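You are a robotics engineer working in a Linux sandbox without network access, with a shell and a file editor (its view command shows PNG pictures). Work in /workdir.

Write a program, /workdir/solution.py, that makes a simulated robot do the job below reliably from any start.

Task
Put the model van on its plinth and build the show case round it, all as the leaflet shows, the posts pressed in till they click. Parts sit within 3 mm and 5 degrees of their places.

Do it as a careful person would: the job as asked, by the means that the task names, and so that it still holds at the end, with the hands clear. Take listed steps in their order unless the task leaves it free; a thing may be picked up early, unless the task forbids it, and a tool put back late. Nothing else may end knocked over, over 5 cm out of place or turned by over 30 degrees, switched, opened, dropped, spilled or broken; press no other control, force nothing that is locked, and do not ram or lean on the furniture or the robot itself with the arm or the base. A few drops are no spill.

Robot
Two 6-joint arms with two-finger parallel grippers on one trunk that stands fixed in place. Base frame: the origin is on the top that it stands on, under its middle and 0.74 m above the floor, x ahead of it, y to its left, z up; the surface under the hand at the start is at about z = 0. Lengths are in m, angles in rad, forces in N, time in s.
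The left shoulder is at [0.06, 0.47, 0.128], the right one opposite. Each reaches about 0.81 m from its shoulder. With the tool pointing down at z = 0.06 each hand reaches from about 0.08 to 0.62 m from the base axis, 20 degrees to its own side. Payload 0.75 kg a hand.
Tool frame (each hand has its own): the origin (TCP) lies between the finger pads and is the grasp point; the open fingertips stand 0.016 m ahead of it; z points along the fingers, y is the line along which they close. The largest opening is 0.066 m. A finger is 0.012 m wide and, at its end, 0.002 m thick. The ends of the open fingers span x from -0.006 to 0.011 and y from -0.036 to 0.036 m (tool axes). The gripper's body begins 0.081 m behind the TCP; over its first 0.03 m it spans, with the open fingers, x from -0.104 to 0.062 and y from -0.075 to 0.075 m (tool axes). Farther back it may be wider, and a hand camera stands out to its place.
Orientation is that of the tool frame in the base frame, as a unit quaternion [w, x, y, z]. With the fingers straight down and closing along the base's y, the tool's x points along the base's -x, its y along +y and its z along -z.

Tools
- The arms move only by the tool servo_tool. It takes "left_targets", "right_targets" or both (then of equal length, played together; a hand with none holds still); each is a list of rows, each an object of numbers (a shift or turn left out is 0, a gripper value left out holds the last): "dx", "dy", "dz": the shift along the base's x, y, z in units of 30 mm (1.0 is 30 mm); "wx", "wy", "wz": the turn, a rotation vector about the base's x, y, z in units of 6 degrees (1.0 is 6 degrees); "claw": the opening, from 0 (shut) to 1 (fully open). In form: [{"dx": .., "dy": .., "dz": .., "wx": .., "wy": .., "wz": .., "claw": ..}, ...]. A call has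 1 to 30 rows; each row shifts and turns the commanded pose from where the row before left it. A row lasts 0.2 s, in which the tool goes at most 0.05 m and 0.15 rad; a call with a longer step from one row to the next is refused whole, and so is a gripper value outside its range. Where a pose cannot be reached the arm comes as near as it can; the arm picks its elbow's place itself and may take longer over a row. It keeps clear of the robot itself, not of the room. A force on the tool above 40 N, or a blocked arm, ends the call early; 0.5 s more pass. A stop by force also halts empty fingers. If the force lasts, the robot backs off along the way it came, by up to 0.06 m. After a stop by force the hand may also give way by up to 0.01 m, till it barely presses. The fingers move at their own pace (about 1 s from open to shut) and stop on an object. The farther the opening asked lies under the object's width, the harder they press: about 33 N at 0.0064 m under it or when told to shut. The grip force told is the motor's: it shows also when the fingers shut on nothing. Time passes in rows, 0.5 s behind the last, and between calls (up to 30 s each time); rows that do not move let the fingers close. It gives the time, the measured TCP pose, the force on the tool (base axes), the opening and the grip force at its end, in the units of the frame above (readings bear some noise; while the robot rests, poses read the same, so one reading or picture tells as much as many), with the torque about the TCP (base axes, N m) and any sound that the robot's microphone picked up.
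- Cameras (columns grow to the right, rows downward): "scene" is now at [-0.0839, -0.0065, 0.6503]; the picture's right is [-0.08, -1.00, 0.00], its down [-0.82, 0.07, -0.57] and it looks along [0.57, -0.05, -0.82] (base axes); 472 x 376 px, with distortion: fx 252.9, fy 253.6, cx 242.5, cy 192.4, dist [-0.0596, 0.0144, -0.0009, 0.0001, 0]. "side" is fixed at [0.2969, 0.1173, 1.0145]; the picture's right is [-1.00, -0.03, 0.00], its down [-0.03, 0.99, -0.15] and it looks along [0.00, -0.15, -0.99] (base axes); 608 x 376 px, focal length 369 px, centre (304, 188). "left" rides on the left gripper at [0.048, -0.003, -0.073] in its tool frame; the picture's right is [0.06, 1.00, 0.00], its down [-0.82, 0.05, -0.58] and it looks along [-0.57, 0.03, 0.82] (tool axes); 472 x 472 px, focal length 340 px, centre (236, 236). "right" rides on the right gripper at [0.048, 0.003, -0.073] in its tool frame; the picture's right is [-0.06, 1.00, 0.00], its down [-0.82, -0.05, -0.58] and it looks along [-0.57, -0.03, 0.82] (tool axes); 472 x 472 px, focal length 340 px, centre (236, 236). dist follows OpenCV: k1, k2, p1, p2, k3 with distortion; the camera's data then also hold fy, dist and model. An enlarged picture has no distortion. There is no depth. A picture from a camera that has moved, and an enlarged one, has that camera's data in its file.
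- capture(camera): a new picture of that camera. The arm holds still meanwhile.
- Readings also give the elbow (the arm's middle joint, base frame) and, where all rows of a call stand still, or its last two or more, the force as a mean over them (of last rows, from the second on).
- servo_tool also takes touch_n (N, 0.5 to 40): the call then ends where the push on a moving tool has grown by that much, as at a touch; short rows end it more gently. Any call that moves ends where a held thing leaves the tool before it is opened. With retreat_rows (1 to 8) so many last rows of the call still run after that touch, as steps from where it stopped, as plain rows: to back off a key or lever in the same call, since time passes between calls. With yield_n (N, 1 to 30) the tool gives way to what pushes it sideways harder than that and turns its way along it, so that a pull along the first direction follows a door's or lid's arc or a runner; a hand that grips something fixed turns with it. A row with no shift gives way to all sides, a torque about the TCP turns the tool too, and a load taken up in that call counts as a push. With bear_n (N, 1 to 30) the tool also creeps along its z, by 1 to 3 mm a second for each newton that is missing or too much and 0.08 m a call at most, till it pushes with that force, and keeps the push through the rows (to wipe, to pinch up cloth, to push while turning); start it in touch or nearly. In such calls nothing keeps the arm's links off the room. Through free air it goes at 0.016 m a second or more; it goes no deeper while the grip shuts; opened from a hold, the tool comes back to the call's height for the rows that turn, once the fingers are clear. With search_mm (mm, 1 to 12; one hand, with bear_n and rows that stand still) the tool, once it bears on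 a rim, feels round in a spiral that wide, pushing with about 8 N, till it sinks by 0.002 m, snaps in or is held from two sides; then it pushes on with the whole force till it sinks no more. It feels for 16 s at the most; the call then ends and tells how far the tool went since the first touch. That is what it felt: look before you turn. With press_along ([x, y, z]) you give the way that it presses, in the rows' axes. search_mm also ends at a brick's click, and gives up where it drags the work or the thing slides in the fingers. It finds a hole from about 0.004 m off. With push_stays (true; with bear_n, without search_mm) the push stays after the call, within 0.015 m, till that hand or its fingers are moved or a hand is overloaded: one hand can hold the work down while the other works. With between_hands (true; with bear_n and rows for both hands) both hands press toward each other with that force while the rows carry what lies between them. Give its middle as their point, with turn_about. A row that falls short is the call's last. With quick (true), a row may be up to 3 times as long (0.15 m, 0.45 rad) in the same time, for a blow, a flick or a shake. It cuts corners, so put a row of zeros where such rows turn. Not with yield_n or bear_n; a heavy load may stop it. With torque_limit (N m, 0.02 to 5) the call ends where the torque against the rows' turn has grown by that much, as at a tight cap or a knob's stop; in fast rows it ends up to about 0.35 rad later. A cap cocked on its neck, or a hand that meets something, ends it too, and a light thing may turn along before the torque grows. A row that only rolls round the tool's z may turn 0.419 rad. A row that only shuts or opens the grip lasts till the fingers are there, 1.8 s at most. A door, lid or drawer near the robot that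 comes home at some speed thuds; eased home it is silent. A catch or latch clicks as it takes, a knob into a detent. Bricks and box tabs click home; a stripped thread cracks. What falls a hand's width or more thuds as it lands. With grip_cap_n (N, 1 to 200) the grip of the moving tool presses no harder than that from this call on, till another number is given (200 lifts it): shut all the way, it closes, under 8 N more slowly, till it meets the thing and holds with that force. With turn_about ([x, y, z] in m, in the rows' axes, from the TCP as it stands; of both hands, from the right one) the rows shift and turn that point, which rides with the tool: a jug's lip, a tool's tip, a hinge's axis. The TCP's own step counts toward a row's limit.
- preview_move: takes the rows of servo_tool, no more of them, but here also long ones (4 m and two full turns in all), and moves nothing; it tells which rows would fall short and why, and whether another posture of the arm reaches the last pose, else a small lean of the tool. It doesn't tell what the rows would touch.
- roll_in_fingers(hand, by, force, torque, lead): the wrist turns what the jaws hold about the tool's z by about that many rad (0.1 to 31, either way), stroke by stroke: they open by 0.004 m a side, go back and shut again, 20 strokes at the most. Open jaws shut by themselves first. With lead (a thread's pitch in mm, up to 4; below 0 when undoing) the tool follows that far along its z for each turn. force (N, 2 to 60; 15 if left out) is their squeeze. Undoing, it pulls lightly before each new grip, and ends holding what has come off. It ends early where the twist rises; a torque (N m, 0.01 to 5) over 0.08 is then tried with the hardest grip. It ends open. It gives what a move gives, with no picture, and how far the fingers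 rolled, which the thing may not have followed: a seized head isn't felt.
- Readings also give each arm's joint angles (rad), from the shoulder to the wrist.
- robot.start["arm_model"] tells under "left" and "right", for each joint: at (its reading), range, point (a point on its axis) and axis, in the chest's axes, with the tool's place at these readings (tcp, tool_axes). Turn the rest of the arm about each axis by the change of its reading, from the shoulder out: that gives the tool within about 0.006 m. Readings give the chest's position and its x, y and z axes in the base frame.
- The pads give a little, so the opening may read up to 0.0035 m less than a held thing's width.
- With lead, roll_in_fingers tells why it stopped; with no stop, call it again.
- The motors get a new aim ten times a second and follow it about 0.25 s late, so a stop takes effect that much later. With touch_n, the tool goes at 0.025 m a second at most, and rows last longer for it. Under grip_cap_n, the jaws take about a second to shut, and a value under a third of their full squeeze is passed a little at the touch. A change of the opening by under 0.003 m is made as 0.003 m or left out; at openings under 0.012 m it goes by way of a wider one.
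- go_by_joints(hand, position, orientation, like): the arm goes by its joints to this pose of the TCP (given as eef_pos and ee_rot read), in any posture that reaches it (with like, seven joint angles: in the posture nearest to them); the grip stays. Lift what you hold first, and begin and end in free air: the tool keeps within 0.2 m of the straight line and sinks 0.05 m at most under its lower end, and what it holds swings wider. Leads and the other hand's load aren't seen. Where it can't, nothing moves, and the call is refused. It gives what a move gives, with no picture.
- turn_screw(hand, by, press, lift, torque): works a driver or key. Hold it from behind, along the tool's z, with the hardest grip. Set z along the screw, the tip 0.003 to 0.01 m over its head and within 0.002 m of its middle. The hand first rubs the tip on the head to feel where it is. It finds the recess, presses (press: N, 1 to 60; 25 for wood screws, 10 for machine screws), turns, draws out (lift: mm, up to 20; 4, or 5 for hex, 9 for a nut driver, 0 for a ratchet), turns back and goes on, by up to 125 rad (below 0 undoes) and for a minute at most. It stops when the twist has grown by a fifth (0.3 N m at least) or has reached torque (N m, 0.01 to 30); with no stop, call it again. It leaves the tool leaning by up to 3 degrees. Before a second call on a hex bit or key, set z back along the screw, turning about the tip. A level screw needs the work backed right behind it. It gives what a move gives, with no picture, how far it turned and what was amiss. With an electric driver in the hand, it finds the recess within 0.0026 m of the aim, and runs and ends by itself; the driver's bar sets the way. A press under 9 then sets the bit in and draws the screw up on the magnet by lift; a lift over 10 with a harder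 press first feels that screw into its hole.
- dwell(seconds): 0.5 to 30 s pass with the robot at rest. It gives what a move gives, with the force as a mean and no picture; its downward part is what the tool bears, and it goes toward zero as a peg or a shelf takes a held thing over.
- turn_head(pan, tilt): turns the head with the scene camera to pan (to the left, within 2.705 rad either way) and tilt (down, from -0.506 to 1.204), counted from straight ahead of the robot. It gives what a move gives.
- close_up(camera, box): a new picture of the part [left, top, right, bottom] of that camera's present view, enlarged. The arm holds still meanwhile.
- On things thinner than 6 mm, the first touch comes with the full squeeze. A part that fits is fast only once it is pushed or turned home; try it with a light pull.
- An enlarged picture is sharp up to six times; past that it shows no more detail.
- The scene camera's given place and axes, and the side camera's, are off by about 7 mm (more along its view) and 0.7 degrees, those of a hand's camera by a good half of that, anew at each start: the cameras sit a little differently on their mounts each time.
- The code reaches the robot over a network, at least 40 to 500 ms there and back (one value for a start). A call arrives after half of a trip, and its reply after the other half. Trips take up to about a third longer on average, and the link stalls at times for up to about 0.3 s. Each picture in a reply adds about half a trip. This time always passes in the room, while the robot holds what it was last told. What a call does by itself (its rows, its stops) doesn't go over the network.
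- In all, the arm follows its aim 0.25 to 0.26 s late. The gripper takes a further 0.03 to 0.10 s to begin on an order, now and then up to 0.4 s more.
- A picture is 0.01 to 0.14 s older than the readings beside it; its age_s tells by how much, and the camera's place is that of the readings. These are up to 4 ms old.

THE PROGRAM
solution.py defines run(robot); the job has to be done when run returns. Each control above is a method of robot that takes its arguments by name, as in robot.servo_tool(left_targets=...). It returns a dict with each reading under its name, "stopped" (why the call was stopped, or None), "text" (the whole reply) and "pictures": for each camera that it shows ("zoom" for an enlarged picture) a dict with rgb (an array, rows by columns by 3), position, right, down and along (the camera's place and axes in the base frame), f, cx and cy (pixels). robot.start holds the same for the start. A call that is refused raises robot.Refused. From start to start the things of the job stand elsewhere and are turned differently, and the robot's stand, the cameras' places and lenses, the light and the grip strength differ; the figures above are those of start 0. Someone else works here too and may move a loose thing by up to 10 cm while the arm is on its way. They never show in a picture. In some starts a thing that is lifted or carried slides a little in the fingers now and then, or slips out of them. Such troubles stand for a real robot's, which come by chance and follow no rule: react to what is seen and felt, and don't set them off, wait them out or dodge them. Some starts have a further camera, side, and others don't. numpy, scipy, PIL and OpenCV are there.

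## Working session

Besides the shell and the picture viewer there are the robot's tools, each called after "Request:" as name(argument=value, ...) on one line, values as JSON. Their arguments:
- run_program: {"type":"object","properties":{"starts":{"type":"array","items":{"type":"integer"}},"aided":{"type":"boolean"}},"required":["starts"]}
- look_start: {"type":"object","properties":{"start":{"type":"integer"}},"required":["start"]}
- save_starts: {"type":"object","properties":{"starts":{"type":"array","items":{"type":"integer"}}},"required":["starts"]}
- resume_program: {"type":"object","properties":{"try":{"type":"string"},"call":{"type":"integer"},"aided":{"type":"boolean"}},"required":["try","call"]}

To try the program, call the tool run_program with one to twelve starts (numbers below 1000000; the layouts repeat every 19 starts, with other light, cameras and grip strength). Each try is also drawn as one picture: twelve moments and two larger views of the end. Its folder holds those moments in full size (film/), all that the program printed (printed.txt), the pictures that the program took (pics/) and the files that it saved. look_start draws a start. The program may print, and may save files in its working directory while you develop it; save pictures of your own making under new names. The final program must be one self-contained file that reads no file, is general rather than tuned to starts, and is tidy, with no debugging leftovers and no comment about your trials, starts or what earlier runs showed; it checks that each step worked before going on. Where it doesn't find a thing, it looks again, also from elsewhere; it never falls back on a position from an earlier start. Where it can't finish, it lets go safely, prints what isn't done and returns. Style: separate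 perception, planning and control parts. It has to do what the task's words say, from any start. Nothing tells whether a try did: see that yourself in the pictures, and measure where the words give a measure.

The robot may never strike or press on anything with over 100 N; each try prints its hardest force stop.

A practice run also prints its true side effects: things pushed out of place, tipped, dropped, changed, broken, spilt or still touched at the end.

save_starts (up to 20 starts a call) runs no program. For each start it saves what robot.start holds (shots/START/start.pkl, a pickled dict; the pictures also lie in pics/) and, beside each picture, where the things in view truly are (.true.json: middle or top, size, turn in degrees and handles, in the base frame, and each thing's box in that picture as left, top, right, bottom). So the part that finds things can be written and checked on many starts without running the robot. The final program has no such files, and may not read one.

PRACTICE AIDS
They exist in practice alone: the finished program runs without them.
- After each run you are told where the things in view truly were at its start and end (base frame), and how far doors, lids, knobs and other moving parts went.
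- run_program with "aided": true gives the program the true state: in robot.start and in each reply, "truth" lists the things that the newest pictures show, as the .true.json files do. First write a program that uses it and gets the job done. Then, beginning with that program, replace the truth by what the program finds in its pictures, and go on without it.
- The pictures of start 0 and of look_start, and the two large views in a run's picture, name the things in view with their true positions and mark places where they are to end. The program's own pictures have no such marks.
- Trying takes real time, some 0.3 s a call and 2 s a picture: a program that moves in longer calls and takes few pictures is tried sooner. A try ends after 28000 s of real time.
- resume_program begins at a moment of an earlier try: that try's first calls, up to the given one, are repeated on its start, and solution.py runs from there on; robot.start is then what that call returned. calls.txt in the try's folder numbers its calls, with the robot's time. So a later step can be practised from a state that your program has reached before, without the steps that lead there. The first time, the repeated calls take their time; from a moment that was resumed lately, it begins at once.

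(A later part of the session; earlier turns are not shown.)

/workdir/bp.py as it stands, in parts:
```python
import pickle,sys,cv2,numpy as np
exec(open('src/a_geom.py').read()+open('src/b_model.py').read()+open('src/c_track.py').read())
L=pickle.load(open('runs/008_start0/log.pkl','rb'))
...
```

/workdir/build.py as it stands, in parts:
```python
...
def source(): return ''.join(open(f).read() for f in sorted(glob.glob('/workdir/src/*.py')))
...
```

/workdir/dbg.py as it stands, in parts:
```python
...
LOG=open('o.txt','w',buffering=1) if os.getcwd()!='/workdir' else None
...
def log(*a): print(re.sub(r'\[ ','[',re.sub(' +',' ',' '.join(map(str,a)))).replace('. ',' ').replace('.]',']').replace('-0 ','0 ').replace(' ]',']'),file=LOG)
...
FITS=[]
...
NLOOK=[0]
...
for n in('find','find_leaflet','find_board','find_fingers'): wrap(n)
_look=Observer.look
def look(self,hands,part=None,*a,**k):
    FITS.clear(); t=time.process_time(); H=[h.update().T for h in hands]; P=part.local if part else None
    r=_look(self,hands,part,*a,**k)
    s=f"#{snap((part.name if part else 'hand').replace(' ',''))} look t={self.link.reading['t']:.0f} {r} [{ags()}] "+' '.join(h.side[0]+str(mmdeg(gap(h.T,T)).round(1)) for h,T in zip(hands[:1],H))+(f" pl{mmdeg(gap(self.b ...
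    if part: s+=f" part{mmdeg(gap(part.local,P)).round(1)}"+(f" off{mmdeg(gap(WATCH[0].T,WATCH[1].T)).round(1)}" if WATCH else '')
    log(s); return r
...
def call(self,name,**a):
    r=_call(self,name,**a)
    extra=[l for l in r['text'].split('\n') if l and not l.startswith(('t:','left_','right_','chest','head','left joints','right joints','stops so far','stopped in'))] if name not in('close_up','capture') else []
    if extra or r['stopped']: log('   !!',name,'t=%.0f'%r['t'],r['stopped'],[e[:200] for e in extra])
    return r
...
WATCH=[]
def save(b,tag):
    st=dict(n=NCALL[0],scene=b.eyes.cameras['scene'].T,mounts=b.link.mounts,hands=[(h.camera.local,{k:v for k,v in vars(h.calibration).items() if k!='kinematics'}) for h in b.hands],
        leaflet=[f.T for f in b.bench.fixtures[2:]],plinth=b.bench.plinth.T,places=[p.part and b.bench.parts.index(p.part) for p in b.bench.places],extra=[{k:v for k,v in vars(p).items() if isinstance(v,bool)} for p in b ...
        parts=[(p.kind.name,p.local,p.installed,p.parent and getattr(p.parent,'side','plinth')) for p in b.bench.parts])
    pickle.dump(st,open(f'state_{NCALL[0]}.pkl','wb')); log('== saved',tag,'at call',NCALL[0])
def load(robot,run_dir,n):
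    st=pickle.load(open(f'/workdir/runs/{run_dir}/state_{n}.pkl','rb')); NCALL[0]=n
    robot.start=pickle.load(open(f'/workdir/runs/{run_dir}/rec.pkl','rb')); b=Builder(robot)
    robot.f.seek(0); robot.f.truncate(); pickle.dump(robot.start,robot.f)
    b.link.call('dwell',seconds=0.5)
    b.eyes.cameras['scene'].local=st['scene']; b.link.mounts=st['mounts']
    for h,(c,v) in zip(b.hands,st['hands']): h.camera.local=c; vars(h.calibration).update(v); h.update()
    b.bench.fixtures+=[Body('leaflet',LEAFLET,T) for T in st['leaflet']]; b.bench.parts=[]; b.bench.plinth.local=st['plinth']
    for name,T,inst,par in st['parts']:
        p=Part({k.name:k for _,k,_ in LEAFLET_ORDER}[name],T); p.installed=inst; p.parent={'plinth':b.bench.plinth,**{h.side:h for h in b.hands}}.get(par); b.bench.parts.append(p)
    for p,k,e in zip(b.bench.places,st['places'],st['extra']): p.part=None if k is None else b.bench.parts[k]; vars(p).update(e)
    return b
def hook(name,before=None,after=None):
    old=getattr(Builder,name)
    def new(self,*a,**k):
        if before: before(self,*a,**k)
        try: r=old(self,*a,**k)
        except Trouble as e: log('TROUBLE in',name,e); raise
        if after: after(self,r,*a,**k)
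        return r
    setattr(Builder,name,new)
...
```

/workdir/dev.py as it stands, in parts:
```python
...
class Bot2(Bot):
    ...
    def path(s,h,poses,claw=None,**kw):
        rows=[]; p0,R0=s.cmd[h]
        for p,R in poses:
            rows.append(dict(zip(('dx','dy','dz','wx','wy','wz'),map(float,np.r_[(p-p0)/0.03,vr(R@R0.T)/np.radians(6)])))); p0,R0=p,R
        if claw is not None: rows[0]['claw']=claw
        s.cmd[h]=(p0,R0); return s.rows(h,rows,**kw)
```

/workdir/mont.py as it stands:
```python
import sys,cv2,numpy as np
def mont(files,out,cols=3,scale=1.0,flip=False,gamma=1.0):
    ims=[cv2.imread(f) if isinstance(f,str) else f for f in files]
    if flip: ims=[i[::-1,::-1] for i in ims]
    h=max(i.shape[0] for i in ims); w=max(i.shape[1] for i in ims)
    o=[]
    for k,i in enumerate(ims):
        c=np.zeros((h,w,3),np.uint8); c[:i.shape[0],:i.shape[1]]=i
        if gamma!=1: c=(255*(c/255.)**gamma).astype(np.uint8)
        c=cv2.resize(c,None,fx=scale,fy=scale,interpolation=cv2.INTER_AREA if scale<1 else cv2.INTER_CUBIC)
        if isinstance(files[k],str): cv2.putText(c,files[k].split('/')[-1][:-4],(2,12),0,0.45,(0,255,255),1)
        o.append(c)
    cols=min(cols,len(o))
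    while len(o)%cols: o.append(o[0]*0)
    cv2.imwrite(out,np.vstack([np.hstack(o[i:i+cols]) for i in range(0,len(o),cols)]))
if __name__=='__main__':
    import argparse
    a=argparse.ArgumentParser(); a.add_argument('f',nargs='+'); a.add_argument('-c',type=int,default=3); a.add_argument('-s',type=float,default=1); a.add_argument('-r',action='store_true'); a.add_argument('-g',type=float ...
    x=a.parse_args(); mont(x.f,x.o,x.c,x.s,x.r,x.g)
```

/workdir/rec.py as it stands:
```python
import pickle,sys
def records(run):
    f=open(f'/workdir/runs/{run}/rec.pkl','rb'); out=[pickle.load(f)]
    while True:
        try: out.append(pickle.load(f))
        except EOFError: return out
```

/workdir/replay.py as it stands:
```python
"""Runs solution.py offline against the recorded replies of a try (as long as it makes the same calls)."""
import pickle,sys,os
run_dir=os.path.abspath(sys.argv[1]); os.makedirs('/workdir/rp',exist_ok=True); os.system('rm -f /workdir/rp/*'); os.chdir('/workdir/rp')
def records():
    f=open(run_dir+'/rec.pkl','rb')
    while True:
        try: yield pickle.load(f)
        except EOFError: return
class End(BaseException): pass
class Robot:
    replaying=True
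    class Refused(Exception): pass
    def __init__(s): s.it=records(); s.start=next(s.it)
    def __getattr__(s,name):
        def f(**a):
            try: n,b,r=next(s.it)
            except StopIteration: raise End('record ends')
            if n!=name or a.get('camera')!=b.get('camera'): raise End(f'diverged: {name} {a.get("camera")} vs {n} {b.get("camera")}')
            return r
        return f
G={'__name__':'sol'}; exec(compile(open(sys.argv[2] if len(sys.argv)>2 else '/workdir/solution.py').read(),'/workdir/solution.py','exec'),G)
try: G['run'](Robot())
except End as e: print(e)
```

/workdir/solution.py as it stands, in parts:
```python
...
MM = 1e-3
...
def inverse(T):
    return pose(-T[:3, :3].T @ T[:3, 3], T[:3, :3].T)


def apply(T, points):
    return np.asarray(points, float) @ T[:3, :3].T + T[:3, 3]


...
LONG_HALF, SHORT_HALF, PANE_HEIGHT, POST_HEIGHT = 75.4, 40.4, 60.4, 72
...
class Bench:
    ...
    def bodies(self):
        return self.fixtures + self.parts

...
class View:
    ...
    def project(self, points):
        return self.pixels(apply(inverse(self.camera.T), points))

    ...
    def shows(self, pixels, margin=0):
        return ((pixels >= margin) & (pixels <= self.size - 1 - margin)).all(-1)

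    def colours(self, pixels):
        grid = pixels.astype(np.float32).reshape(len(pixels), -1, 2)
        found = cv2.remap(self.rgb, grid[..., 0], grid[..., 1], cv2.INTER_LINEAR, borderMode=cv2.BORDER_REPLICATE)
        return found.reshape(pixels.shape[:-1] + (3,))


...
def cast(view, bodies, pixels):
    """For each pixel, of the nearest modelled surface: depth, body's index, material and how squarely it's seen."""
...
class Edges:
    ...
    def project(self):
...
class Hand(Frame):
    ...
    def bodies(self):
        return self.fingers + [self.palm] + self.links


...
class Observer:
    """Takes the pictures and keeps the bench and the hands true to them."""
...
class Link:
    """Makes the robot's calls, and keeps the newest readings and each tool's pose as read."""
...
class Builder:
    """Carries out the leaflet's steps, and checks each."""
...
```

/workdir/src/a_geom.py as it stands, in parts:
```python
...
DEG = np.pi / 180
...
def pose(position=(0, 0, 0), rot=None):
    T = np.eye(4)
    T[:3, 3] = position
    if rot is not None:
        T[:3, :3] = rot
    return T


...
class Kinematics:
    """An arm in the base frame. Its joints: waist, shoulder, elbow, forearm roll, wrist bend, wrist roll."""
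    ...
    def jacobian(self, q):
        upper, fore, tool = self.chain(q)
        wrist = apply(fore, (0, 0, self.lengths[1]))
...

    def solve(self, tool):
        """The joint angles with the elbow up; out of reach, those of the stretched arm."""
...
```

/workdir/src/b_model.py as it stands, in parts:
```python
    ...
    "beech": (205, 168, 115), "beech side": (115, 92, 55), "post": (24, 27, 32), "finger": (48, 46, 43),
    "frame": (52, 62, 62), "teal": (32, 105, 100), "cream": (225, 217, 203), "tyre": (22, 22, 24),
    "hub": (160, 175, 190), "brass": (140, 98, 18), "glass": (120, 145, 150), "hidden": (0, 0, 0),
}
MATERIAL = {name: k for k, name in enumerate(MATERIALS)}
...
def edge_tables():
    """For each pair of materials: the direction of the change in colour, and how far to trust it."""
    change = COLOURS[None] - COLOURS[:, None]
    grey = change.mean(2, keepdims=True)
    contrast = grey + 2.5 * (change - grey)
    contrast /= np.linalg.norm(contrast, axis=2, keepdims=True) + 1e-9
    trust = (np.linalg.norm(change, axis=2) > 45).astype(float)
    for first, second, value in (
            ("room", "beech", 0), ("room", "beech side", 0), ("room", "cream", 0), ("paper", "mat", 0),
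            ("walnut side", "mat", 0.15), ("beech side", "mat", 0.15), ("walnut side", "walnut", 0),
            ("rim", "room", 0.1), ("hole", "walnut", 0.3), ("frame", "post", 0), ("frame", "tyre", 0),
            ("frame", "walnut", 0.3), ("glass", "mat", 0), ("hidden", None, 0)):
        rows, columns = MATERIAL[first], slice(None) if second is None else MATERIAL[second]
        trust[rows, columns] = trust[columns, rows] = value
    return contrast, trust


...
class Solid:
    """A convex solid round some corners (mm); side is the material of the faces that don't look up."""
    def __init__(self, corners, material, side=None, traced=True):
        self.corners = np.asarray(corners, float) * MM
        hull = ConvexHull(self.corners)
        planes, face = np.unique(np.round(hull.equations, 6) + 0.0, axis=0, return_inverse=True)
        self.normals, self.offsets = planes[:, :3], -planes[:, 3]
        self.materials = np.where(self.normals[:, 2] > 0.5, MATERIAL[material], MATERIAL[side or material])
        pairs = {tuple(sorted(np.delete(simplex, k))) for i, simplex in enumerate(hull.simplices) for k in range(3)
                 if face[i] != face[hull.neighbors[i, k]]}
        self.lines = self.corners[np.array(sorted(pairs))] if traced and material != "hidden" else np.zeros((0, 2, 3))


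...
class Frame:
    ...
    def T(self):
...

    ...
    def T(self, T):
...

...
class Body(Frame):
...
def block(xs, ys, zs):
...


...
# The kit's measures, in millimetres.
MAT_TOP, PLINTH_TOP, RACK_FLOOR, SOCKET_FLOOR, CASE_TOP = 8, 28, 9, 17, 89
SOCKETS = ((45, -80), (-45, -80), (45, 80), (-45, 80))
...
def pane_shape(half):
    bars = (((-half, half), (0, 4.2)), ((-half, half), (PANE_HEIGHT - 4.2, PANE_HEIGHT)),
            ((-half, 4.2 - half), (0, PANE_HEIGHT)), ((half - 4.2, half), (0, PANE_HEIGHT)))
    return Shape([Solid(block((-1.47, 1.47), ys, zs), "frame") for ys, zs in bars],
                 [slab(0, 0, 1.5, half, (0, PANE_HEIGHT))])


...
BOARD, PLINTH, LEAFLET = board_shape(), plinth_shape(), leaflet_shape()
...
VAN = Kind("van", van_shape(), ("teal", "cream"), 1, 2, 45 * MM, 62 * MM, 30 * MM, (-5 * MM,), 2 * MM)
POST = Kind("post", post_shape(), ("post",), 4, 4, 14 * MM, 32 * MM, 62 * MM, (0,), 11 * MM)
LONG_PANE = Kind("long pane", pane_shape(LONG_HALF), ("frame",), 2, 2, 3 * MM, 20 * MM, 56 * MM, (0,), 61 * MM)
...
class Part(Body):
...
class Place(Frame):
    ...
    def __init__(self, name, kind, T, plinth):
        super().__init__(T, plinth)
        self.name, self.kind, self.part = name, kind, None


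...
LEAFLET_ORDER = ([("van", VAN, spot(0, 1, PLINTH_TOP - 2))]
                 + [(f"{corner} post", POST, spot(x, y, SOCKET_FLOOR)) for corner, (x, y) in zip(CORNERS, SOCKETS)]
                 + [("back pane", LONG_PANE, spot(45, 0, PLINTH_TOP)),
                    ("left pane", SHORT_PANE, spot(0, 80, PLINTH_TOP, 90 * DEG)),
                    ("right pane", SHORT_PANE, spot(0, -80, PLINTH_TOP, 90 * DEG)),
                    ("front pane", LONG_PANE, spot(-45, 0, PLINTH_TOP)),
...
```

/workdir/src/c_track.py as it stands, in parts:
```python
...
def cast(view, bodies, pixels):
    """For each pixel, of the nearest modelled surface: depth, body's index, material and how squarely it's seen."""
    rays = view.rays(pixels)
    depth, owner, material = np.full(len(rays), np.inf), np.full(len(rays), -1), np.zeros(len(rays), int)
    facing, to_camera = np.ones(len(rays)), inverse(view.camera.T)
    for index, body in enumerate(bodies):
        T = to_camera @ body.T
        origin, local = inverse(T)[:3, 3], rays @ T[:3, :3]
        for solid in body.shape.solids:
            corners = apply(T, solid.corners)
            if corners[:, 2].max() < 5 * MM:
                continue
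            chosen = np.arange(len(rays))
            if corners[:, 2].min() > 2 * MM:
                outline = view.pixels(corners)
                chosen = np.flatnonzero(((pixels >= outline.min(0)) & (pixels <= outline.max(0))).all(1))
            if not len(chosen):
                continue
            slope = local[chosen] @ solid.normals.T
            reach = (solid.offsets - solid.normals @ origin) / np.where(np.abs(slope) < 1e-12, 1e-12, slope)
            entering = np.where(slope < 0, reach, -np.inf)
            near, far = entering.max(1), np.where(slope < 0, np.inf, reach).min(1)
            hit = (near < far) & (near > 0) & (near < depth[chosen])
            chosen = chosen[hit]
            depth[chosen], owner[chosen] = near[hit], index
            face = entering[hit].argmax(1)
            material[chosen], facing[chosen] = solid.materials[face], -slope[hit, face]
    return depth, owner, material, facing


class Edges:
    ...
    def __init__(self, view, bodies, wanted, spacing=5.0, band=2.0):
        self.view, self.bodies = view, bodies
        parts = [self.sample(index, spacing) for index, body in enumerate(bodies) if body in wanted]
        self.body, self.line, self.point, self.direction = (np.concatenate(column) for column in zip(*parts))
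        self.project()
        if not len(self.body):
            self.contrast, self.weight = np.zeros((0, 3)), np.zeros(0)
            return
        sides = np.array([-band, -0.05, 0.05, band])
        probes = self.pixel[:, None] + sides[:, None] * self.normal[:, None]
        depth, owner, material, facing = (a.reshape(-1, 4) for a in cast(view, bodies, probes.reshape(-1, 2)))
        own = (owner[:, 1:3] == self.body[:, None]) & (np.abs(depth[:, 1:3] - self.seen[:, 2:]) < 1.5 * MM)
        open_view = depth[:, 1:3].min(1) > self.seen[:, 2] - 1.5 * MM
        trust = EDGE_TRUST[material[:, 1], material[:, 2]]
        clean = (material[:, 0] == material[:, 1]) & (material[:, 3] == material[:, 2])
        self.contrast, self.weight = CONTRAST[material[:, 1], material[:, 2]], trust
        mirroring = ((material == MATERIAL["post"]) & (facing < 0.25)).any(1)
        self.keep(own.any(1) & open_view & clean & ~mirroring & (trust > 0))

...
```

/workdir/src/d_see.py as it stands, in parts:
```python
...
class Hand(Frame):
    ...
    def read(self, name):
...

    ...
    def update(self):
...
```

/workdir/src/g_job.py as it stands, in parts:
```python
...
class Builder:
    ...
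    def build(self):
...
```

```bash
cd /workdir && cat > tq.py <<'EOF'
import sys,pickle,numpy as np,build
G={'__name__':'s'}; exec(build.source(),G); globals().update({k:v for k,v in G.items() if not k.startswith('__')})
from rec import records
np.set_printoptions(suppress=True,precision=2,linewidth=200)
def table(run,first=0):
    R=records(run); st=R[0]; kin={s:Kinematics(st['arm_model'][s],np.array(st['chest position'])) for s in('left','right')}
    out=[]; last={}
    for n,(name,a,r) in enumerate(R[1:]):
        if name!='servo_tool': continue
        s='left' if 'left_targets' in a else 'right'
        w,x,y,z=r[s+'_ee_rot']; T=pose(r[s+'_eef_pos'],Rotation.from_quat([x,y,z,w]).as_matrix()); q=kin[s].solve(T)
        J=kin[s].jacobian(q); tau=J.T@np.r_[r[s+'_wrist_force'],r[s+'_torque']]
        out.append((n+1+first,s,q,q-last.get(s,q),tau,J[2],r[s+'_wrist_force'],len(a[s+'_targets']),sum(t['dz'] for t in a[s+'_targets'])*30)); last[s]=q
    return out
if __name__=='__main__':
    o=table('019_start6',120)
    for s in('left','right'):
        for j in range(6):
            for sg in(1,-1):
                v=np.array([t[4][j] for t in o if t[1]==s and sg*t[3][j]>0.002])
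                print(s,j,sg,len(v),np.percentile(v,[2,10,50,90,98]),end=' | ')
            print()
    for t in o:
        if 436<=t[0]<=448 or 488<=t[0]<=492 or 655<=t[0]<=667: print(t[0],'dz%.0f'%t[8],'dq',t[3][[1,2,4]]/DEG,'tau',t[4][[1,2,4]],'lever',t[5][[1,2,4]],'Fz',t[6][2])
EOF
python tq.py
```

```text
left 0 1 28 [-0.62 -0.41 -0.06  0.84  1.11] | left 0 -1 33 [-1.03 -0.39  0.16  0.47  0.76] | 
left 1 1 80 [-2.99 -2.35 -1.74  0.12  1.85] | left 1 -1 36 [-5.28 -2.05  0.53  3.57  3.86] | 
left 2 1 127 [-6.71 -5.47 -2.03 -1.14  0.74] | left 2 -1 45 [-4.12 -1.69  1.78  4.27  5.06] | 
left 3 1 63 [-0.3  -0.16  0.05  0.33  0.45] | left 3 -1 73 [-0.52 -0.4  -0.01  0.26  0.61] | 
left 4 1 53 [-3.49 -2.56 -0.25  1.91  3.22] | left 4 -1 141 [-4.47 -3.37 -0.29  0.46  1.67] | 
left 5 1 73 [-0.07 -0.04  0.    0.06  0.09] | left 5 -1 75 [-0.1  -0.08 -0.02  0.03  0.09] | 
right 0 1 25 [-0.47 -0.3  -0.02  0.44  1.39] | right 0 -1 24 [-1.1  -0.81  0.13  0.37  0.45] | 
right 1 1 89 [-4.32 -2.5  -1.58 -0.3   1.4 ] | right 1 -1 44 [-8.75 -6.26  0.26  2.99  3.8 ] | 
right 2 1 158 [-6.27 -5.51 -1.99 -1.34  0.48] | right 2 -1 35 [-2.93 -0.28  1.58  3.89  4.52] | 
right 3 1 37 [-0.35 -0.21 -0.08  0.26  0.42] | right 3 -1 54 [-0.27 -0.24 -0.    0.2   0.35] | 
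right 4 1 41 [-2.67 -1.99 -0.44  1.69  2.46] | right 4 -1 169 [-4.6  -3.14 -0.19  0.22  1.26] | 
right 5 1 66 [-0.06 -0.05 -0.    0.04  0.07] | right 5 -1 51 [-0.07 -0.04  0.01  0.05  0.06] | 
436 dz-7 dq [-0.1   1.07 -1.31] tau [-1.62 -3.58 -2.13] lever [-0.52 -0.3  -0.  ] Fz 3.2
437 dz-6 dq [ 0.01  0.06 -0.18] tau [-2.13 -2.28 -0.73] lever [-0.52 -0.3  -0.  ] Fz 4.5
438 dz-6 dq [ 0.3   0.24 -0.22] tau [-1.45 -0.39  0.49] lever [-0.52 -0.3  -0.  ] Fz 3.2
439 dz-4 dq [ 0.33  0.06 -0.29] tau [-2.53 -1.87 -0.19] lever [-0.52 -0.3   0.  ] Fz 5.3
440 dz-3 dq [0.55 0.05 0.1 ] tau [0.68 2.98 2.14] lever [-0.52 -0.29  0.  ] Fz -0.9
441 dz-2 dq [ 0.38 -0.2   0.05] tau [1.39 4.32 3.1 ] lever [-0.52 -0.29  0.  ] Fz -1.5
442 dz-2 dq [ 0.04  0.11 -0.47] tau [-3.24 -3.24 -0.9 ] lever [-0.52 -0.29  0.  ] Fz 6.7
443 dz-2 dq [ 0.02 -0.   -0.02] tau [-5.48 -5.29 -1.6 ] lever [-0.52 -0.29  0.  ] Fz 10.7
444 dz-2 dq [-0.08  0.14 -0.17] tau [-6.33 -5.56 -1.3 ] lever [-0.52 -0.29  0.  ] Fz 12.7
445 dz-2 dq [-0.3   0.52 -0.58] tau [-6.27 -5.85 -1.68] lever [-0.52 -0.29  0.  ] Fz 12.2
446 dz-2 dq [0. 0. 0.] tau [-6.44 -5.11 -0.92] lever [-0.52 -0.29  0.  ] Fz 12.9
447 dz-2 dq [-0.18  0.32 -0.36] tau [-8.17 -6.88 -1.56] lever [-0.52 -0.3  -0.  ] Fz 16.1
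448 dz11 dq [0. 0. 0.] tau [-4.39 -4.79 -1.72] lever [-0.52 -0.3  -0.  ] Fz 8.5
488 dz-8 dq [ 0.01  1.47 -1.6 ] tau [-1.14 -5.71 -4.56] lever [-0.55 -0.33 -0.02] Fz 2.4
489 dz-8 dq [ 0.02  1.07 -1.09] tau [-1.91 -5.83 -4.25] lever [-0.55 -0.33 -0.02] Fz 3.6
490 dz-8 dq [-0.09  1.1  -1.33] tau [-2.05 -4.78 -3.12] lever [-0.55 -0.33 -0.02] Fz 3.8
491 dz-8 dq [ 0.02  0.22 -0.23] tau [0.59 2.42 1.7 ] lever [-0.55 -0.33 -0.02] Fz -1.5
492 dz12 dq [ 0.02  0.02 -0.01] tau [-0.76 -4.84 -3.8 ] lever [-0.55 -0.33 -0.02] Fz 1.4
655 dz-8 dq [ 0.2   1.09 -1.33] tau [-2.17 -1.82 -0.17] lever [-0.47 -0.29  0.  ] Fz 5.1
656 dz-8 dq [ 0.21  0.39 -0.6 ] tau [-4.32 -2.63  0.11] lever [-0.47 -0.29  0.  ] Fz 9.4
657 dz-7 dq [ 0.69  0.59 -0.93] tau [-4.33 -2.51  0.19] lever [-0.47 -0.28  0.01] Fz 9.4
658 dz-4 dq [ 0.24  0.58 -0.82] tau [-3.4  -2.16  0.06] lever [-0.47 -0.28  0.01] Fz 7.5
659 dz-3 dq [ 0.22  0.23 -0.35] tau [-3.6  -2.06  0.23] lever [-0.47 -0.28  0.01] Fz 8.0
660 dz-2 dq [ 0.04  0.08 -0.11] tau [-4.48 -2.87 -0.01] lever [-0.47 -0.28  0.01] Fz 9.7
661 dz-2 dq [ 0.06  0.07 -0.23] tau [-5.   -2.7   0.35] lever [-0.47 -0.28  0.01] Fz 10.9
662 dz-2 dq [-0.01  0.2  -0.19] tau [-5.27 -1.66  1.25] lever [-0.47 -0.28  0.01] Fz 11.8
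663 dz-2 dq [ 0.02 -0.03  0.01] tau [-8.2  -4.8   0.54] lever [-0.47 -0.28  0.01] Fz 18.5
664 dz-2 dq [-0.15  0.24 -0.31] tau [-8.75 -5.15  0.72] lever [-0.47 -0.28  0.01] Fz 20.2
665 dz-2 dq [-0.15  0.24 -0.31] tau [-8.76 -5.74  0.22] lever [-0.47 -0.28  0.  ] Fz 19.9
666 dz-2 dq [-0.02  0.03 -0.05] tau [-9.04 -3.26  2.02] lever [-0.47 -0.28  0.  ] Fz 20.7
667 dz12 dq [ 0.02 -0.03  0.01] tau [-4.07 -3.26 -0.34] lever [-0.47 -0.28  0.  ] Fz 9.1
```

```bash
cd /workdir && python mont.py runs/019_start6/L070_longpane.jpg runs/019_start6/L046_shortpane.jpg -c 1 -s 1.15
```

```text
(no output)
```

View /workdir/pics/m.png

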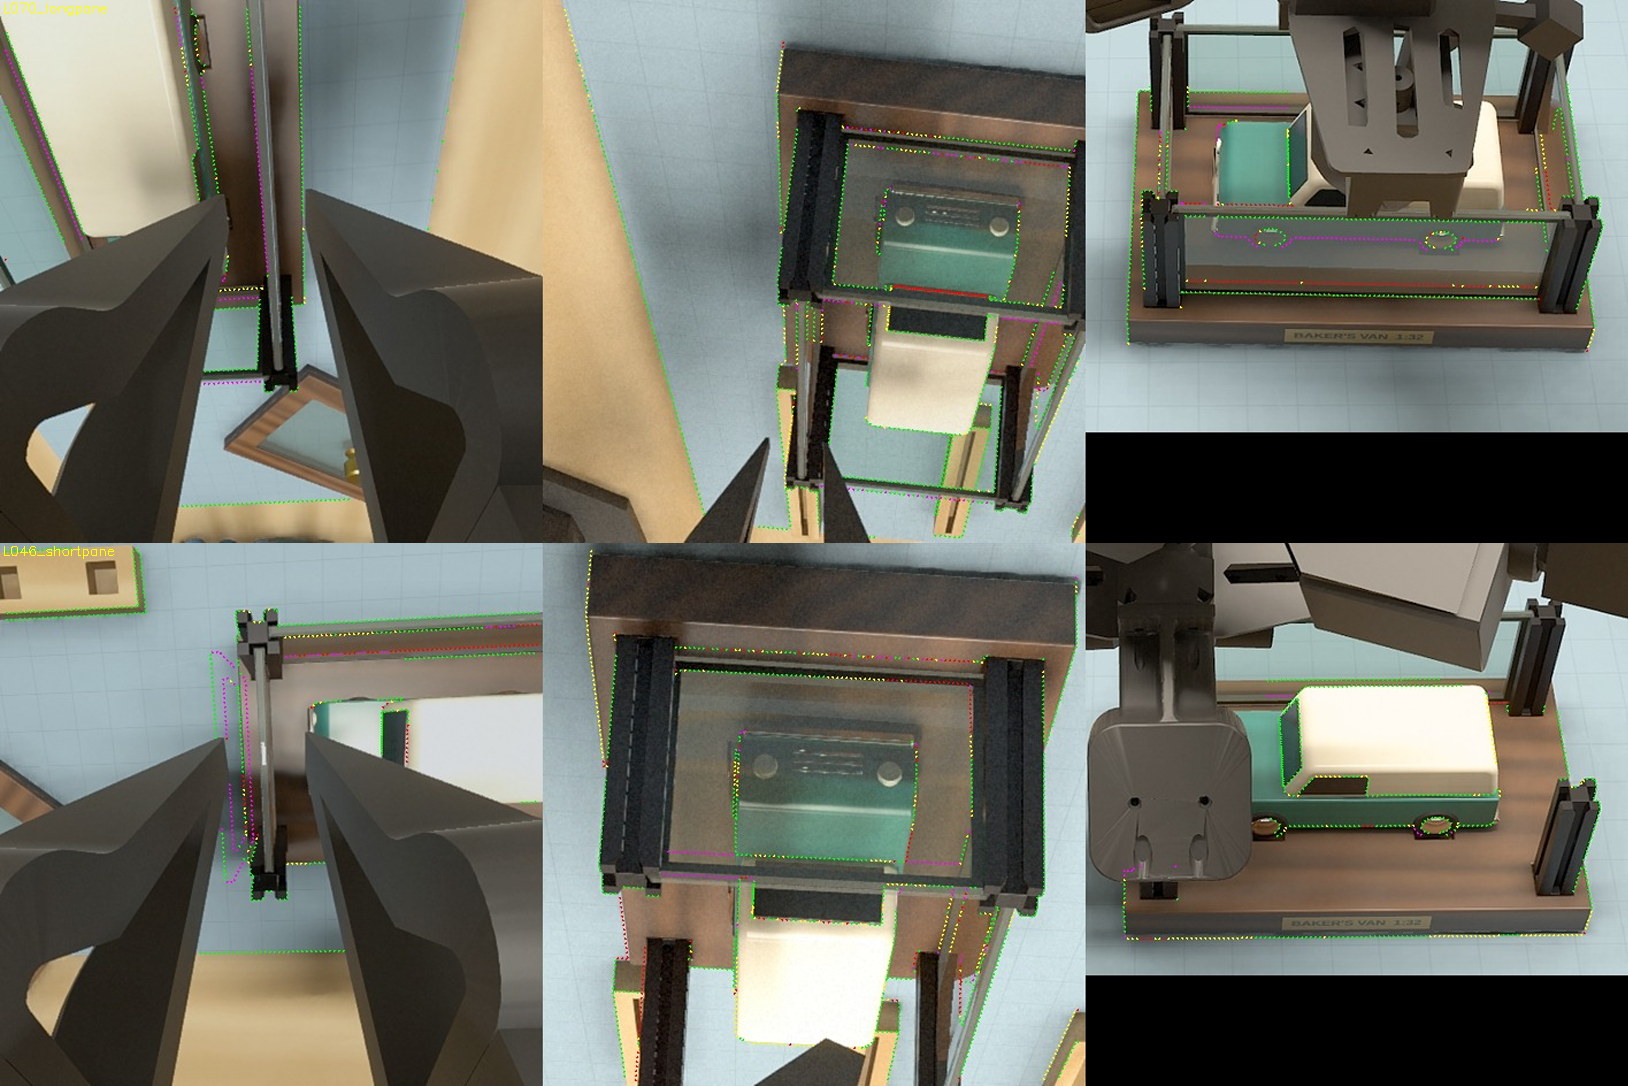

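```bash
cd /workdir && tail -5 runs/019_start6/solution.py && cp runs/019_start6/solution.py /tmp/s19.py && cat >> /tmp/s19.py <<'EOF'
_look2=Observer.look
STAT=open('/workdir/rp/col.txt','w',buffering=1)
def look2(self,hands,part=None,*a,**k):
    r=_look2(self,hands,part,*a,**k)
    if r and part and 'pane' in part.name:
        for e,nm in zip(FITS[-1].edges,('own','oth','scn')):
            v=e.view; out=[]
            h=LONG_HALF if 'long' in part.name else SHORT_HALF
            ys=np.linspace(-h+10,h-10,30)
            sgn=np.sign(apply(inverse(part.T),v.camera.T[:3,3])[0])
            for pts in (np.c_[0*ys,ys,0*ys+PANE_HEIGHT],np.c_[0*ys+1.47*sgn,ys,0*ys+PANE_HEIGHT-2.1],np.c_[0*ys+1.47*sgn,ys,0*ys+2.1]):
                W=apply(part.T,pts*MM); px=v.project(W); ok=v.shows(px,3)
                d,o,m,f=cast(v,self.bodies(),px); ok&=(o==self.bodies().index(part))
                out.append(f"{np.median(v.colours(px[ok]),0).round()} f{np.median(f[ok]):.2f}" if ok.sum()>5 else '-')
            print(NLOOK[0],nm,*out,file=STAT)
    return r
Observer.look=look2
EOF
sed -i "s#runs/{run_dir}#runs/{run_dir}#" /tmp/s19.py; time python replay.py runs/019_start6 /tmp/s19.py; awk 'NR%3==1 || NR%7==0' rp/col.txt | sed 's/\. / /g; s/\.\]/]/g' | head -50
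```

```text
exec(open('/workdir/dbg.py').read())
def run(robot):
    b=load(recorded(robot),'018_start6',120)
    b.build()Traceback (most recent call last):
  File "/workdir/replay.py", line 22, in <module>
    try: G['run'](Robot())
         ~~~~~~~~^^^^^^^^^
  File "/workdir/solution.py", line 1612, in run
    b=load(recorded(robot),'018_start6',120)
  File "<string>", line 76, in load
AttributeError: 'function' object has no attribute 'seek'

real	0m0.477s
user	0m0.573s
sys	0m0.054s
```

```bash
cd /workdir && python - <<'EOF'
s=open('dbg.py').read()
s=s.replace("    robot.f.seek(0); robot.f.truncate(); pickle.dump(robot.start,robot.f)\n","    if isinstance(robot,Recorder): robot.f.seek(0); robot.f.truncate(); pickle.dump(robot.start,robot.f)\n")
open('dbg.py','w').write(s)
EOF
time python replay.py runs/019_start6 /tmp/s19.py; awk 'NR%3==1 || NR%7==0' rp/col.txt | sed 's/\. / /g; s/\.\]/]/g' | head -50
```

```text
lid: the lid is lost from sight
35 own [66 70 63] f0.95 [69 61 42] f0.02 -
37 oth [87 83 73] f0.29 [76 55 32] f0.12 [87 85 76] f0.11
38 oth [71 69 58] f0.31 [93 74 49] f0.13 [85 85 80] f0.12
39 oth [73 73 61] f0.44 [62 49 40] f0.12 [48 36 25] f0.11
40 oth [96 94 80] f0.43 [77 84 83] f0.12 [52 38 28] f0.11
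40 scn [77 77 65] f0.77 [13 18  9] f0.64 [47 41 33] f0.60
42 own [73 76 68] f1.00 [85 75 57] f0.01 -
43 scn - - -
44 oth [66 67 54] f0.37 [22 28 24] f0.93 [88 90 76] f0.89
44 scn - - -
45 scn - - -
46 scn - - -
49 own [79 76 64] f0.70 [75 76 67] f0.00 [75 68 54] f0.00
50 own [84 81 69] f0.71 [76 74 64] f0.72 [69 58 46] f0.92
50 oth [54 65 66] f0.28 [34 34 27] f0.96 [47 54 45] f0.93
51 own [87 82 70] f0.68 [69 67 58] f0.70 [67 68 59] f0.92
52 own [83 82 69] f0.85 [80 67 50] f0.86 [71 52 39] f1.01
52 scn [82 79 66] f0.81 [87 82 72] f0.00 [82 80 72] f0.00
53 own [61 66 61] f1.00 [82 66 43] f1.00 [81 65 43] f1.06
55 oth [96 93 73] f0.28 [33 33 26] f0.96 [30 35 28] f0.93
56 oth [95 92 72] f0.27 [32 32 26] f0.96 [31 34 27] f0.93
57 oth [135 149 142] f0.35 [27 24 17] f0.94 -
58 oth [135 154 149] f0.36 [32 30 22] f0.93 -
58 scn [88 86 73] f0.80 [55 48 35] f0.21 [22 13  7] f0.19
60 own [69 73 64] f0.90 [91 93 88] f0.03 -
61 scn [80 80 68] f0.80 [46 40 29] f0.60 [35 34 24] f0.56
62 oth [116 108  91] f0.30 [106  90  70] f0.06 [93 91 78] f0.05
62 scn [92 87 74] f0.80 [47 40 28] f0.60 [34 36 30] f0.56
63 scn [77 72 59] f0.84 [38 38 33] f0.54 [9 5 1] f0.51
64 scn [81 80 66] f0.79 [51 46 34] f0.62 [32 23 14] f0.58
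67 own [55 56 49] f0.77 [58 64 64] f0.03 [41 40 37] f0.02
68 own [54 55 49] f0.77 [56 65 64] f0.03 [52 51 48] f0.02
68 oth [115 108  90] f0.30 [111  95  69] f0.04 [77 71 59] f0.04
69 own [54 56 48] f0.77 [76 81 79] f0.03 [60 61 57] f0.02
70 own [60 62 55] f0.89 [80 85 84] f0.01 [57 57 53] f0.01
70 scn [81 79 66] f0.84 [42 39 30] f0.55 [17 12  6] f0.52
real	2m31.965s
user	3m41.252s
sys	0m1.829s
```

```bash
cd /workdir && cp -r src src_v19 && python - <<'EOF'
import re
def sub(f,a,b,n=1):
    s=open(f).read(); assert s.count(a)>=1,(f,a); open(f,'w').write(s.replace(a,b) if n==0 else s.replace(a,b,n))
B='src/b_model.py'
sub(B,'''    "frame": (52, 62, 62), "teal": (32, 105, 100), "cream": (225, 217, 203), "tyre": (22, 22, 24),
    "hub": (160, 175, 190), "brass": (140, 98, 18), "glass": (120, 145, 150), "hidden": (0, 0, 0),
''','''    "frame": (76, 80, 72), "frame side": (34, 38, 34), "teal": (32, 105, 100), "cream": (225, 217, 203),
    "tyre": (22, 22, 24), "hub": (160, 175, 190), "brass": (140, 98, 18), "glass": (120, 145, 150),
    "hidden": (0, 0, 0),
''')
sub(B,'''            ("rim", "room", 0.1), ("hole", "walnut", 0.3), ("frame", "post", 0), ("frame", "tyre", 0),
            ("frame", "walnut", 0.3), ("glass", "mat", 0), ("hidden", None, 0)):''','''            ("rim", "room", 0.1), ("hole", "walnut", 0.3), ("frame", "post", 0.3), ("frame", "tyre", 0.3),
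            ("frame", "frame side", 0.3), ("frame", "walnut side", 0), ("frame", "teal", 0.3),
            ("frame side", "walnut", 0.5), ("glass", "mat", 0), ("hidden", None, 0)):''')
sub(B,'''        self.materials = np.where(self.normals[:, 2] > 0.5, MATERIAL[material], MATERIAL[side or material])
''','''        self.materials = MATERIAL[material], MATERIAL[side or material]
''')
sub(B,'''Solid(block((-1.47, 1.47), ys, zs), "frame")''','''Solid(block((-1.47, 1.47), ys, zs), "frame", "frame side")''')
sub(B,"8, 28, 9, 17, 89","8, 28, 9, 18, 89")
sub(B,"62 * MM, (0,), 11 * MM)","62 * MM, (0,), 10 * MM)")
sub(B,'''self.name, self.kind, self.part = name, kind, None''','''self.name, self.kind, self.part, self.clicked = name, kind, None, False''')
C='src/c_track.py'
sub(C,'''            material[chosen], facing[chosen] = solid.materials[face], -slope[hit, face]
''','''            material[chosen] = np.where(solid.normals[face] @ body.T[2, :3] > 0.5, *solid.materials)
            facing[chosen] = -slope[hit, face]
''')
sub(C,'''((material == MATERIAL["post"]) & (facing < 0.25)).any(1)''','''(np.isin(material, (MATERIAL["post"], MATERIAL["frame side"])) & (facing < 0.2)).any(1)''')
s=open('dbg.py').read()
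a=s.index('def save(b,tag):'); b=s.index('def hook(')
s=s[:a]+'''def state(e):
    B=e.bench
    return dict(n=NCALL[0],scene=e.cameras['scene'].T,mounts=e.link.mounts,tools=dict(e.link.tools),reading={k:v for k,v in e.link.reading.items() if k!='pictures'},
        hands=[(h.camera.local,{k:v for k,v in vars(h.calibration).items() if k!='kinematics'}) for h in e.hands],
        leaflet=[f.T for f in B.fixtures[2:]],plinth=B.plinth.T,places=[p.part and B.parts.index(p.part) for p in B.places],extra=[{k:v for k,v in vars(p).items() if isinstance(v,bool)} for p in B.places],
        parts=[(p.kind.name,p.local,p.installed,p.parent and getattr(p.parent,'side','plinth')) for p in B.parts])
def restore(b,st):
    b.eyes.cameras['scene'].local=st['scene']; b.link.mounts=st['mounts']
    for h,(c,v) in zip(b.hands,st['hands']): h.camera.local=c; vars(h.calibration).update(v); h.update()
    b.bench.fixtures[2:]=[Body('leaflet',LEAFLET,T) for T in st['leaflet']]; b.bench.parts=[]; b.bench.plinth.local=st['plinth']
    for name,T,inst,par in st['parts']:
        p=Part({k.name:k for _,k,_ in LEAFLET_ORDER}[name],T); p.installed=inst; p.parent={'plinth':b.bench.plinth,**{h.side:h for h in b.hands}}.get(par); b.bench.parts.append(p)
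    for p,k,e in zip(b.bench.places,st['places'],st['extra']): p.part=None if k is None else b.bench.parts[k]; vars(p).update(e)
def save(b,tag): pickle.dump(state(b.eyes),open(f'state_{NCALL[0]}.pkl','wb')); log('== saved',tag,'at call',NCALL[0])
def load(robot,run_dir,n):
    st=pickle.load(open(f'/workdir/runs/{run_dir}/state_{n}.pkl','rb')); NCALL[0]=n
    robot.start=pickle.load(open(f'/workdir/runs/{run_dir}/rec.pkl','rb')); b=Builder(robot)
    if isinstance(robot,Recorder): robot.f.seek(0); robot.f.truncate(); pickle.dump(robot.start,robot.f)
    b.link.call('dwell',seconds=0.5); restore(b,st); return b
'''+s[b:]
s=s.replace("    r=_look(self,hands,part,*a,**k)\n","""    st=pickle.dumps(state(self)); pics=PICS[:]=[]
    r=_look(self,hands,part,*a,**k)
    if LOG: pickle.dump(dict(id=NLOOK[0]+1,state=st,hands=[h.side for h in hands],part=part and self.bench.parts.index(part),a=a,k=k,pics=PICS[:],start=NLOOK[0]<0),LOOKS); LOOKS.flush()
""")
s=s.replace("_look=Observer.look\n","""PICS=[]; LOOKS=open('looks.pkl','wb') if LOG else None
_picture=Link.picture
def picture(self,*a): r=_picture(self,*a); PICS.append(r); return r
Link.picture=picture
_look=Observer.look
""")
open('dbg.py','w').write(s)
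EOF
cat > lk.py <<'EOF'
"""lk.py DIR ids... : runs recorded looks again with the present sources (overlays in rp/)."""
import sys,os,pickle,build
d=os.path.abspath(sys.argv[1]); ids=eval('['+sys.argv[2]+']') if len(sys.argv)>2 else None
os.makedirs('/workdir/lk',exist_ok=True); os.system('rm -f /workdir/lk/*'); os.chdir('/workdir/lk')
G={'__name__':'s'}; exec(build.source()+open('/workdir/dbg.py').read(),G)
start=pickle.load(open((sys.argv[3] if len(sys.argv)>3 else d)+'/rec.pkl','rb')) if len(sys.argv)<=3 else pickle.load(open('/workdir/'+sys.argv[3]+'/rec.pkl','rb'))
class R:
    Refused=Exception
    def close_up(s,camera,box): return {'pictures':{'zoom':s.pics.pop(0)},'text':''}
R.start=start; f=open(d+'/looks.pkl','rb'); r=R(); b=G['Builder'](r)
while True:
    try: L=pickle.load(f)
    except EOFError: break
    if ids and L['id'] not in ids: continue
    st=pickle.loads(L['state']); b.link.reading=st['reading']; b.link.tools=st['tools']; G['restore'](b,st); r.pics=list(L['pics']); G['NLOOK'][0]=L['id']-1
    H={h.side:h for h in b.hands}
    b.eyes.look([H[s] for s in L['hands']],None if L['part'] is None else b.bench.parts[L['part']],*L['a'],**L['k'])
print(open('o.txt').read())
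EOF
python replay.py runs/019_start6 runs/019_start6/solution.py; cp -r rp rp19; grep -c . rp19/o.txt; python lk.py rp19 '35,36,37,39,40,43,44,46,47,48,51,52,62,63,64,67,69,70' runs/019_start6 | cut -c1-200
```

```text
Traceback (most recent call last):
  File "/workdir/replay.py", line 21, in <module>
    G={'__name__':'sol'}; exec(compile(open(sys.argv[2] if len(sys.argv)>2 else '/workdir/solution.py').read(),'/workdir/solution.py','exec'),G)
                                       ~~~~^^^^^^^^^^^^^^^^^^^^^^^^^^^^^^^^^^^^^^^^^^^^^^^^^^^^^^^^^^^^
FileNotFoundError: [Errno 2] No such file or directory: 'runs/019_start6/solution.py'
grep: rp19/o.txt: No such file or directory
Traceback (most recent call last):
  File "/workdir/lk.py", line 10, in <module>
    R.start=start; f=open(d+'/looks.pkl','rb'); r=R(); b=G['Builder'](r)
                     ~~~~^^^^^^^^^^^^^^^^^^^^^
FileNotFoundError: [Errno 2] No such file or directory: '/workdir/rp19/looks.pkl'
```

```bash
cd /workdir && rm -rf rp19; python replay.py runs/019_start6 /workdir/runs/019_start6/solution.py; cp -r rp rp19; grep -c . rp19/o.txt; python lk.py rp19 '35,36,37,39,40,43,44,46,47,48,51,52,62,63,64,67,69,70' runs/019_start6 | cut -c1-200
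```

```text
lid: the lid is lost from sight
625
#35 look t=467 True [.92/643 .68/98 .89/131 .90/138 .91/782] r[-0.2 -1.4 -1.4 0 0 0] part[-0.3 -0.3 0.2 0.2 -0.3 -0.5]
#36 look t=470 True [.95/438 .97/80 .96/518] r[0.2 -0.4 -1 0 -0.1 0] part[0.1 0 0 0 0.1 0.1]
#37 look t=487 True [.87/296 .93/618 .96/504 .56/518 .86/526 .86/524 .92/2083] r[-0.1 -0.2 0 -0.1 0 0] pl[-0.5 0.3 0.1] part[-0.4 -0.2 2.9 0 0.3 -0.2]
#39 look t=513 True [.93/268 .94/576 .95/597 .78/170 .74/148 .75/148 .92/1630] r[0.2 -0.4 -1.1 0.1 -0.2 -0.2] pl[-0.4 0.4 0] part[-0.2 -0.7 -0.2 0.3 -0.2 -0.5]
#40 look t=521 True [.98/425 .93/637 .97/583 .71/244 .73/236 .69/240 .92/1896] r[0.2 -1.2 0.7 -0.1 -0.1 0] pl[-0.4 0.4 0] part[0.3 0.2 -0.5 0.4 0.1 0.3]
#43 look t=551 True [.92/292 .82/882 .95/469 .34/355 .75/337 .75/334 .90/1934] r[0.3 -1.4 -2.2 0 0 0.2] pl[-0.3 0.4 0.1] part[-5.2 1.8 2.5 -1.7 -1.2 -0.8]
#44 look t=556 True [.93/329 .91/810 .96/385 .79/273 .88/293 .88/293 .92/1814] r[0.4 -1.2 -0.4 0 0 0] pl[-0.3 0.4 0.1] part[0.5 -1.3 -1.2 1.2 0.5 0.4]
#46 look t=574 True [.95/361 .90/628 .97/393 .29/196 .23/176 .83/184 .92/1559] r[0.2 -1.1 0.1 0.3 0 -0.2] pl[-0.4 0.1 0.1] part[0.3 7.6 -16.9 -0.5 0.6 0]
#47 look t=588 False [.83/345 .37/35 .40/35 .42/17 .83/346] l[1 -1 -0.7 0.3 0.2 0.1] part[0 0 0 0 0 0]
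#48 look t=591 True [.93/309 .49/19 .39/19 .49/19 .90/329] l[0.8 -0.2 -1 0.1 0.1 0] part[0.1 0 0.1 0 0 0]
#51 look t=634 True [.91/274 .92/592 .92/534 .92/525 .92/520 .77/147 .88/158 .88/169 .92/1520] l[0 -0.5 -1.1 0.2 0 0] pl[0.6 2.1 -1.1] part[-0.6 1.6 -1.1 -1.6 -0.8 0.6]
#52 look t=642 True [.87/422 .89/582 .95/583 .91/172 .90/171 .89/172 .91/1749] l[0.2 -0.5 -0.2 0 0 0.1] pl[0.6 2.1 -1.1] part[0.1 0.1 -0.1 0.3 0 0.1]
#62 look t=754 True [.84/398 .86/718 .89/404 .89/407 .88/413 .81/283 .80/283 .80/284 .85/1798] r[0.1 -0.3 -0.6 0 -0.1 0] pl[0.6 1.9 -1.1] part[-0.3 -0.1 0.4 0.1 -0.4 0]
#63 look t=777 True [.99/236 .85/755 .92/161 .91/161 .90/176 .76/142 .77/142 .76/140 .89/1295] r[0.6 -0.2 -0.9 0 -0.2 0.1] pl[0.9 2.3 -1.1] part[-0.5 -0.1 1.3 0 0.2 -0.2]
#64 look t=785 True [.87/336 .85/821 .80/327 .80/329 .80/340 .55/164 .61/213 .66/213 .82/1690] r[0.3 -0.6 -0.2 0 0 0.1] pl[0.9 2.3 -1.1] part[-0.9 -0.5 2.4 -1.7 0.6 -0.6]
#67 look t=810 True [.88/451 .88/675 .92/458 .92/456 .92/453 .73/374 .75/376 .75/374 .86/1928] r[0 -0.6 0 0 -0.3 0] pl[1 3 -1.4] part[-0.2 -0.3 -0.4 0.2 0.5 -0.1]
#69 look t=842 True [.98/212 .88/670 .90/162 .90/161 .88/177 .76/140 .75/142 .76/143 .89/1197] r[0.3 -0.5 -0.6 0 -0.1 0] pl[1.1 3.3 -1.3] part[-0.7 -0.7 -0.6 0.5 -0.2 -0.1]
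#70 look t=851 True [.91/374 .88/771 .81/346 .80/345 .80/352 .75/181 .74/183 .74/183 .86/1673] r[0.2 -0.5 0.2 0 -0.2 0] pl[1.1 3.2 -1.4] part[0.3 0.3 0.5 -0.5 -0.4 0]
```

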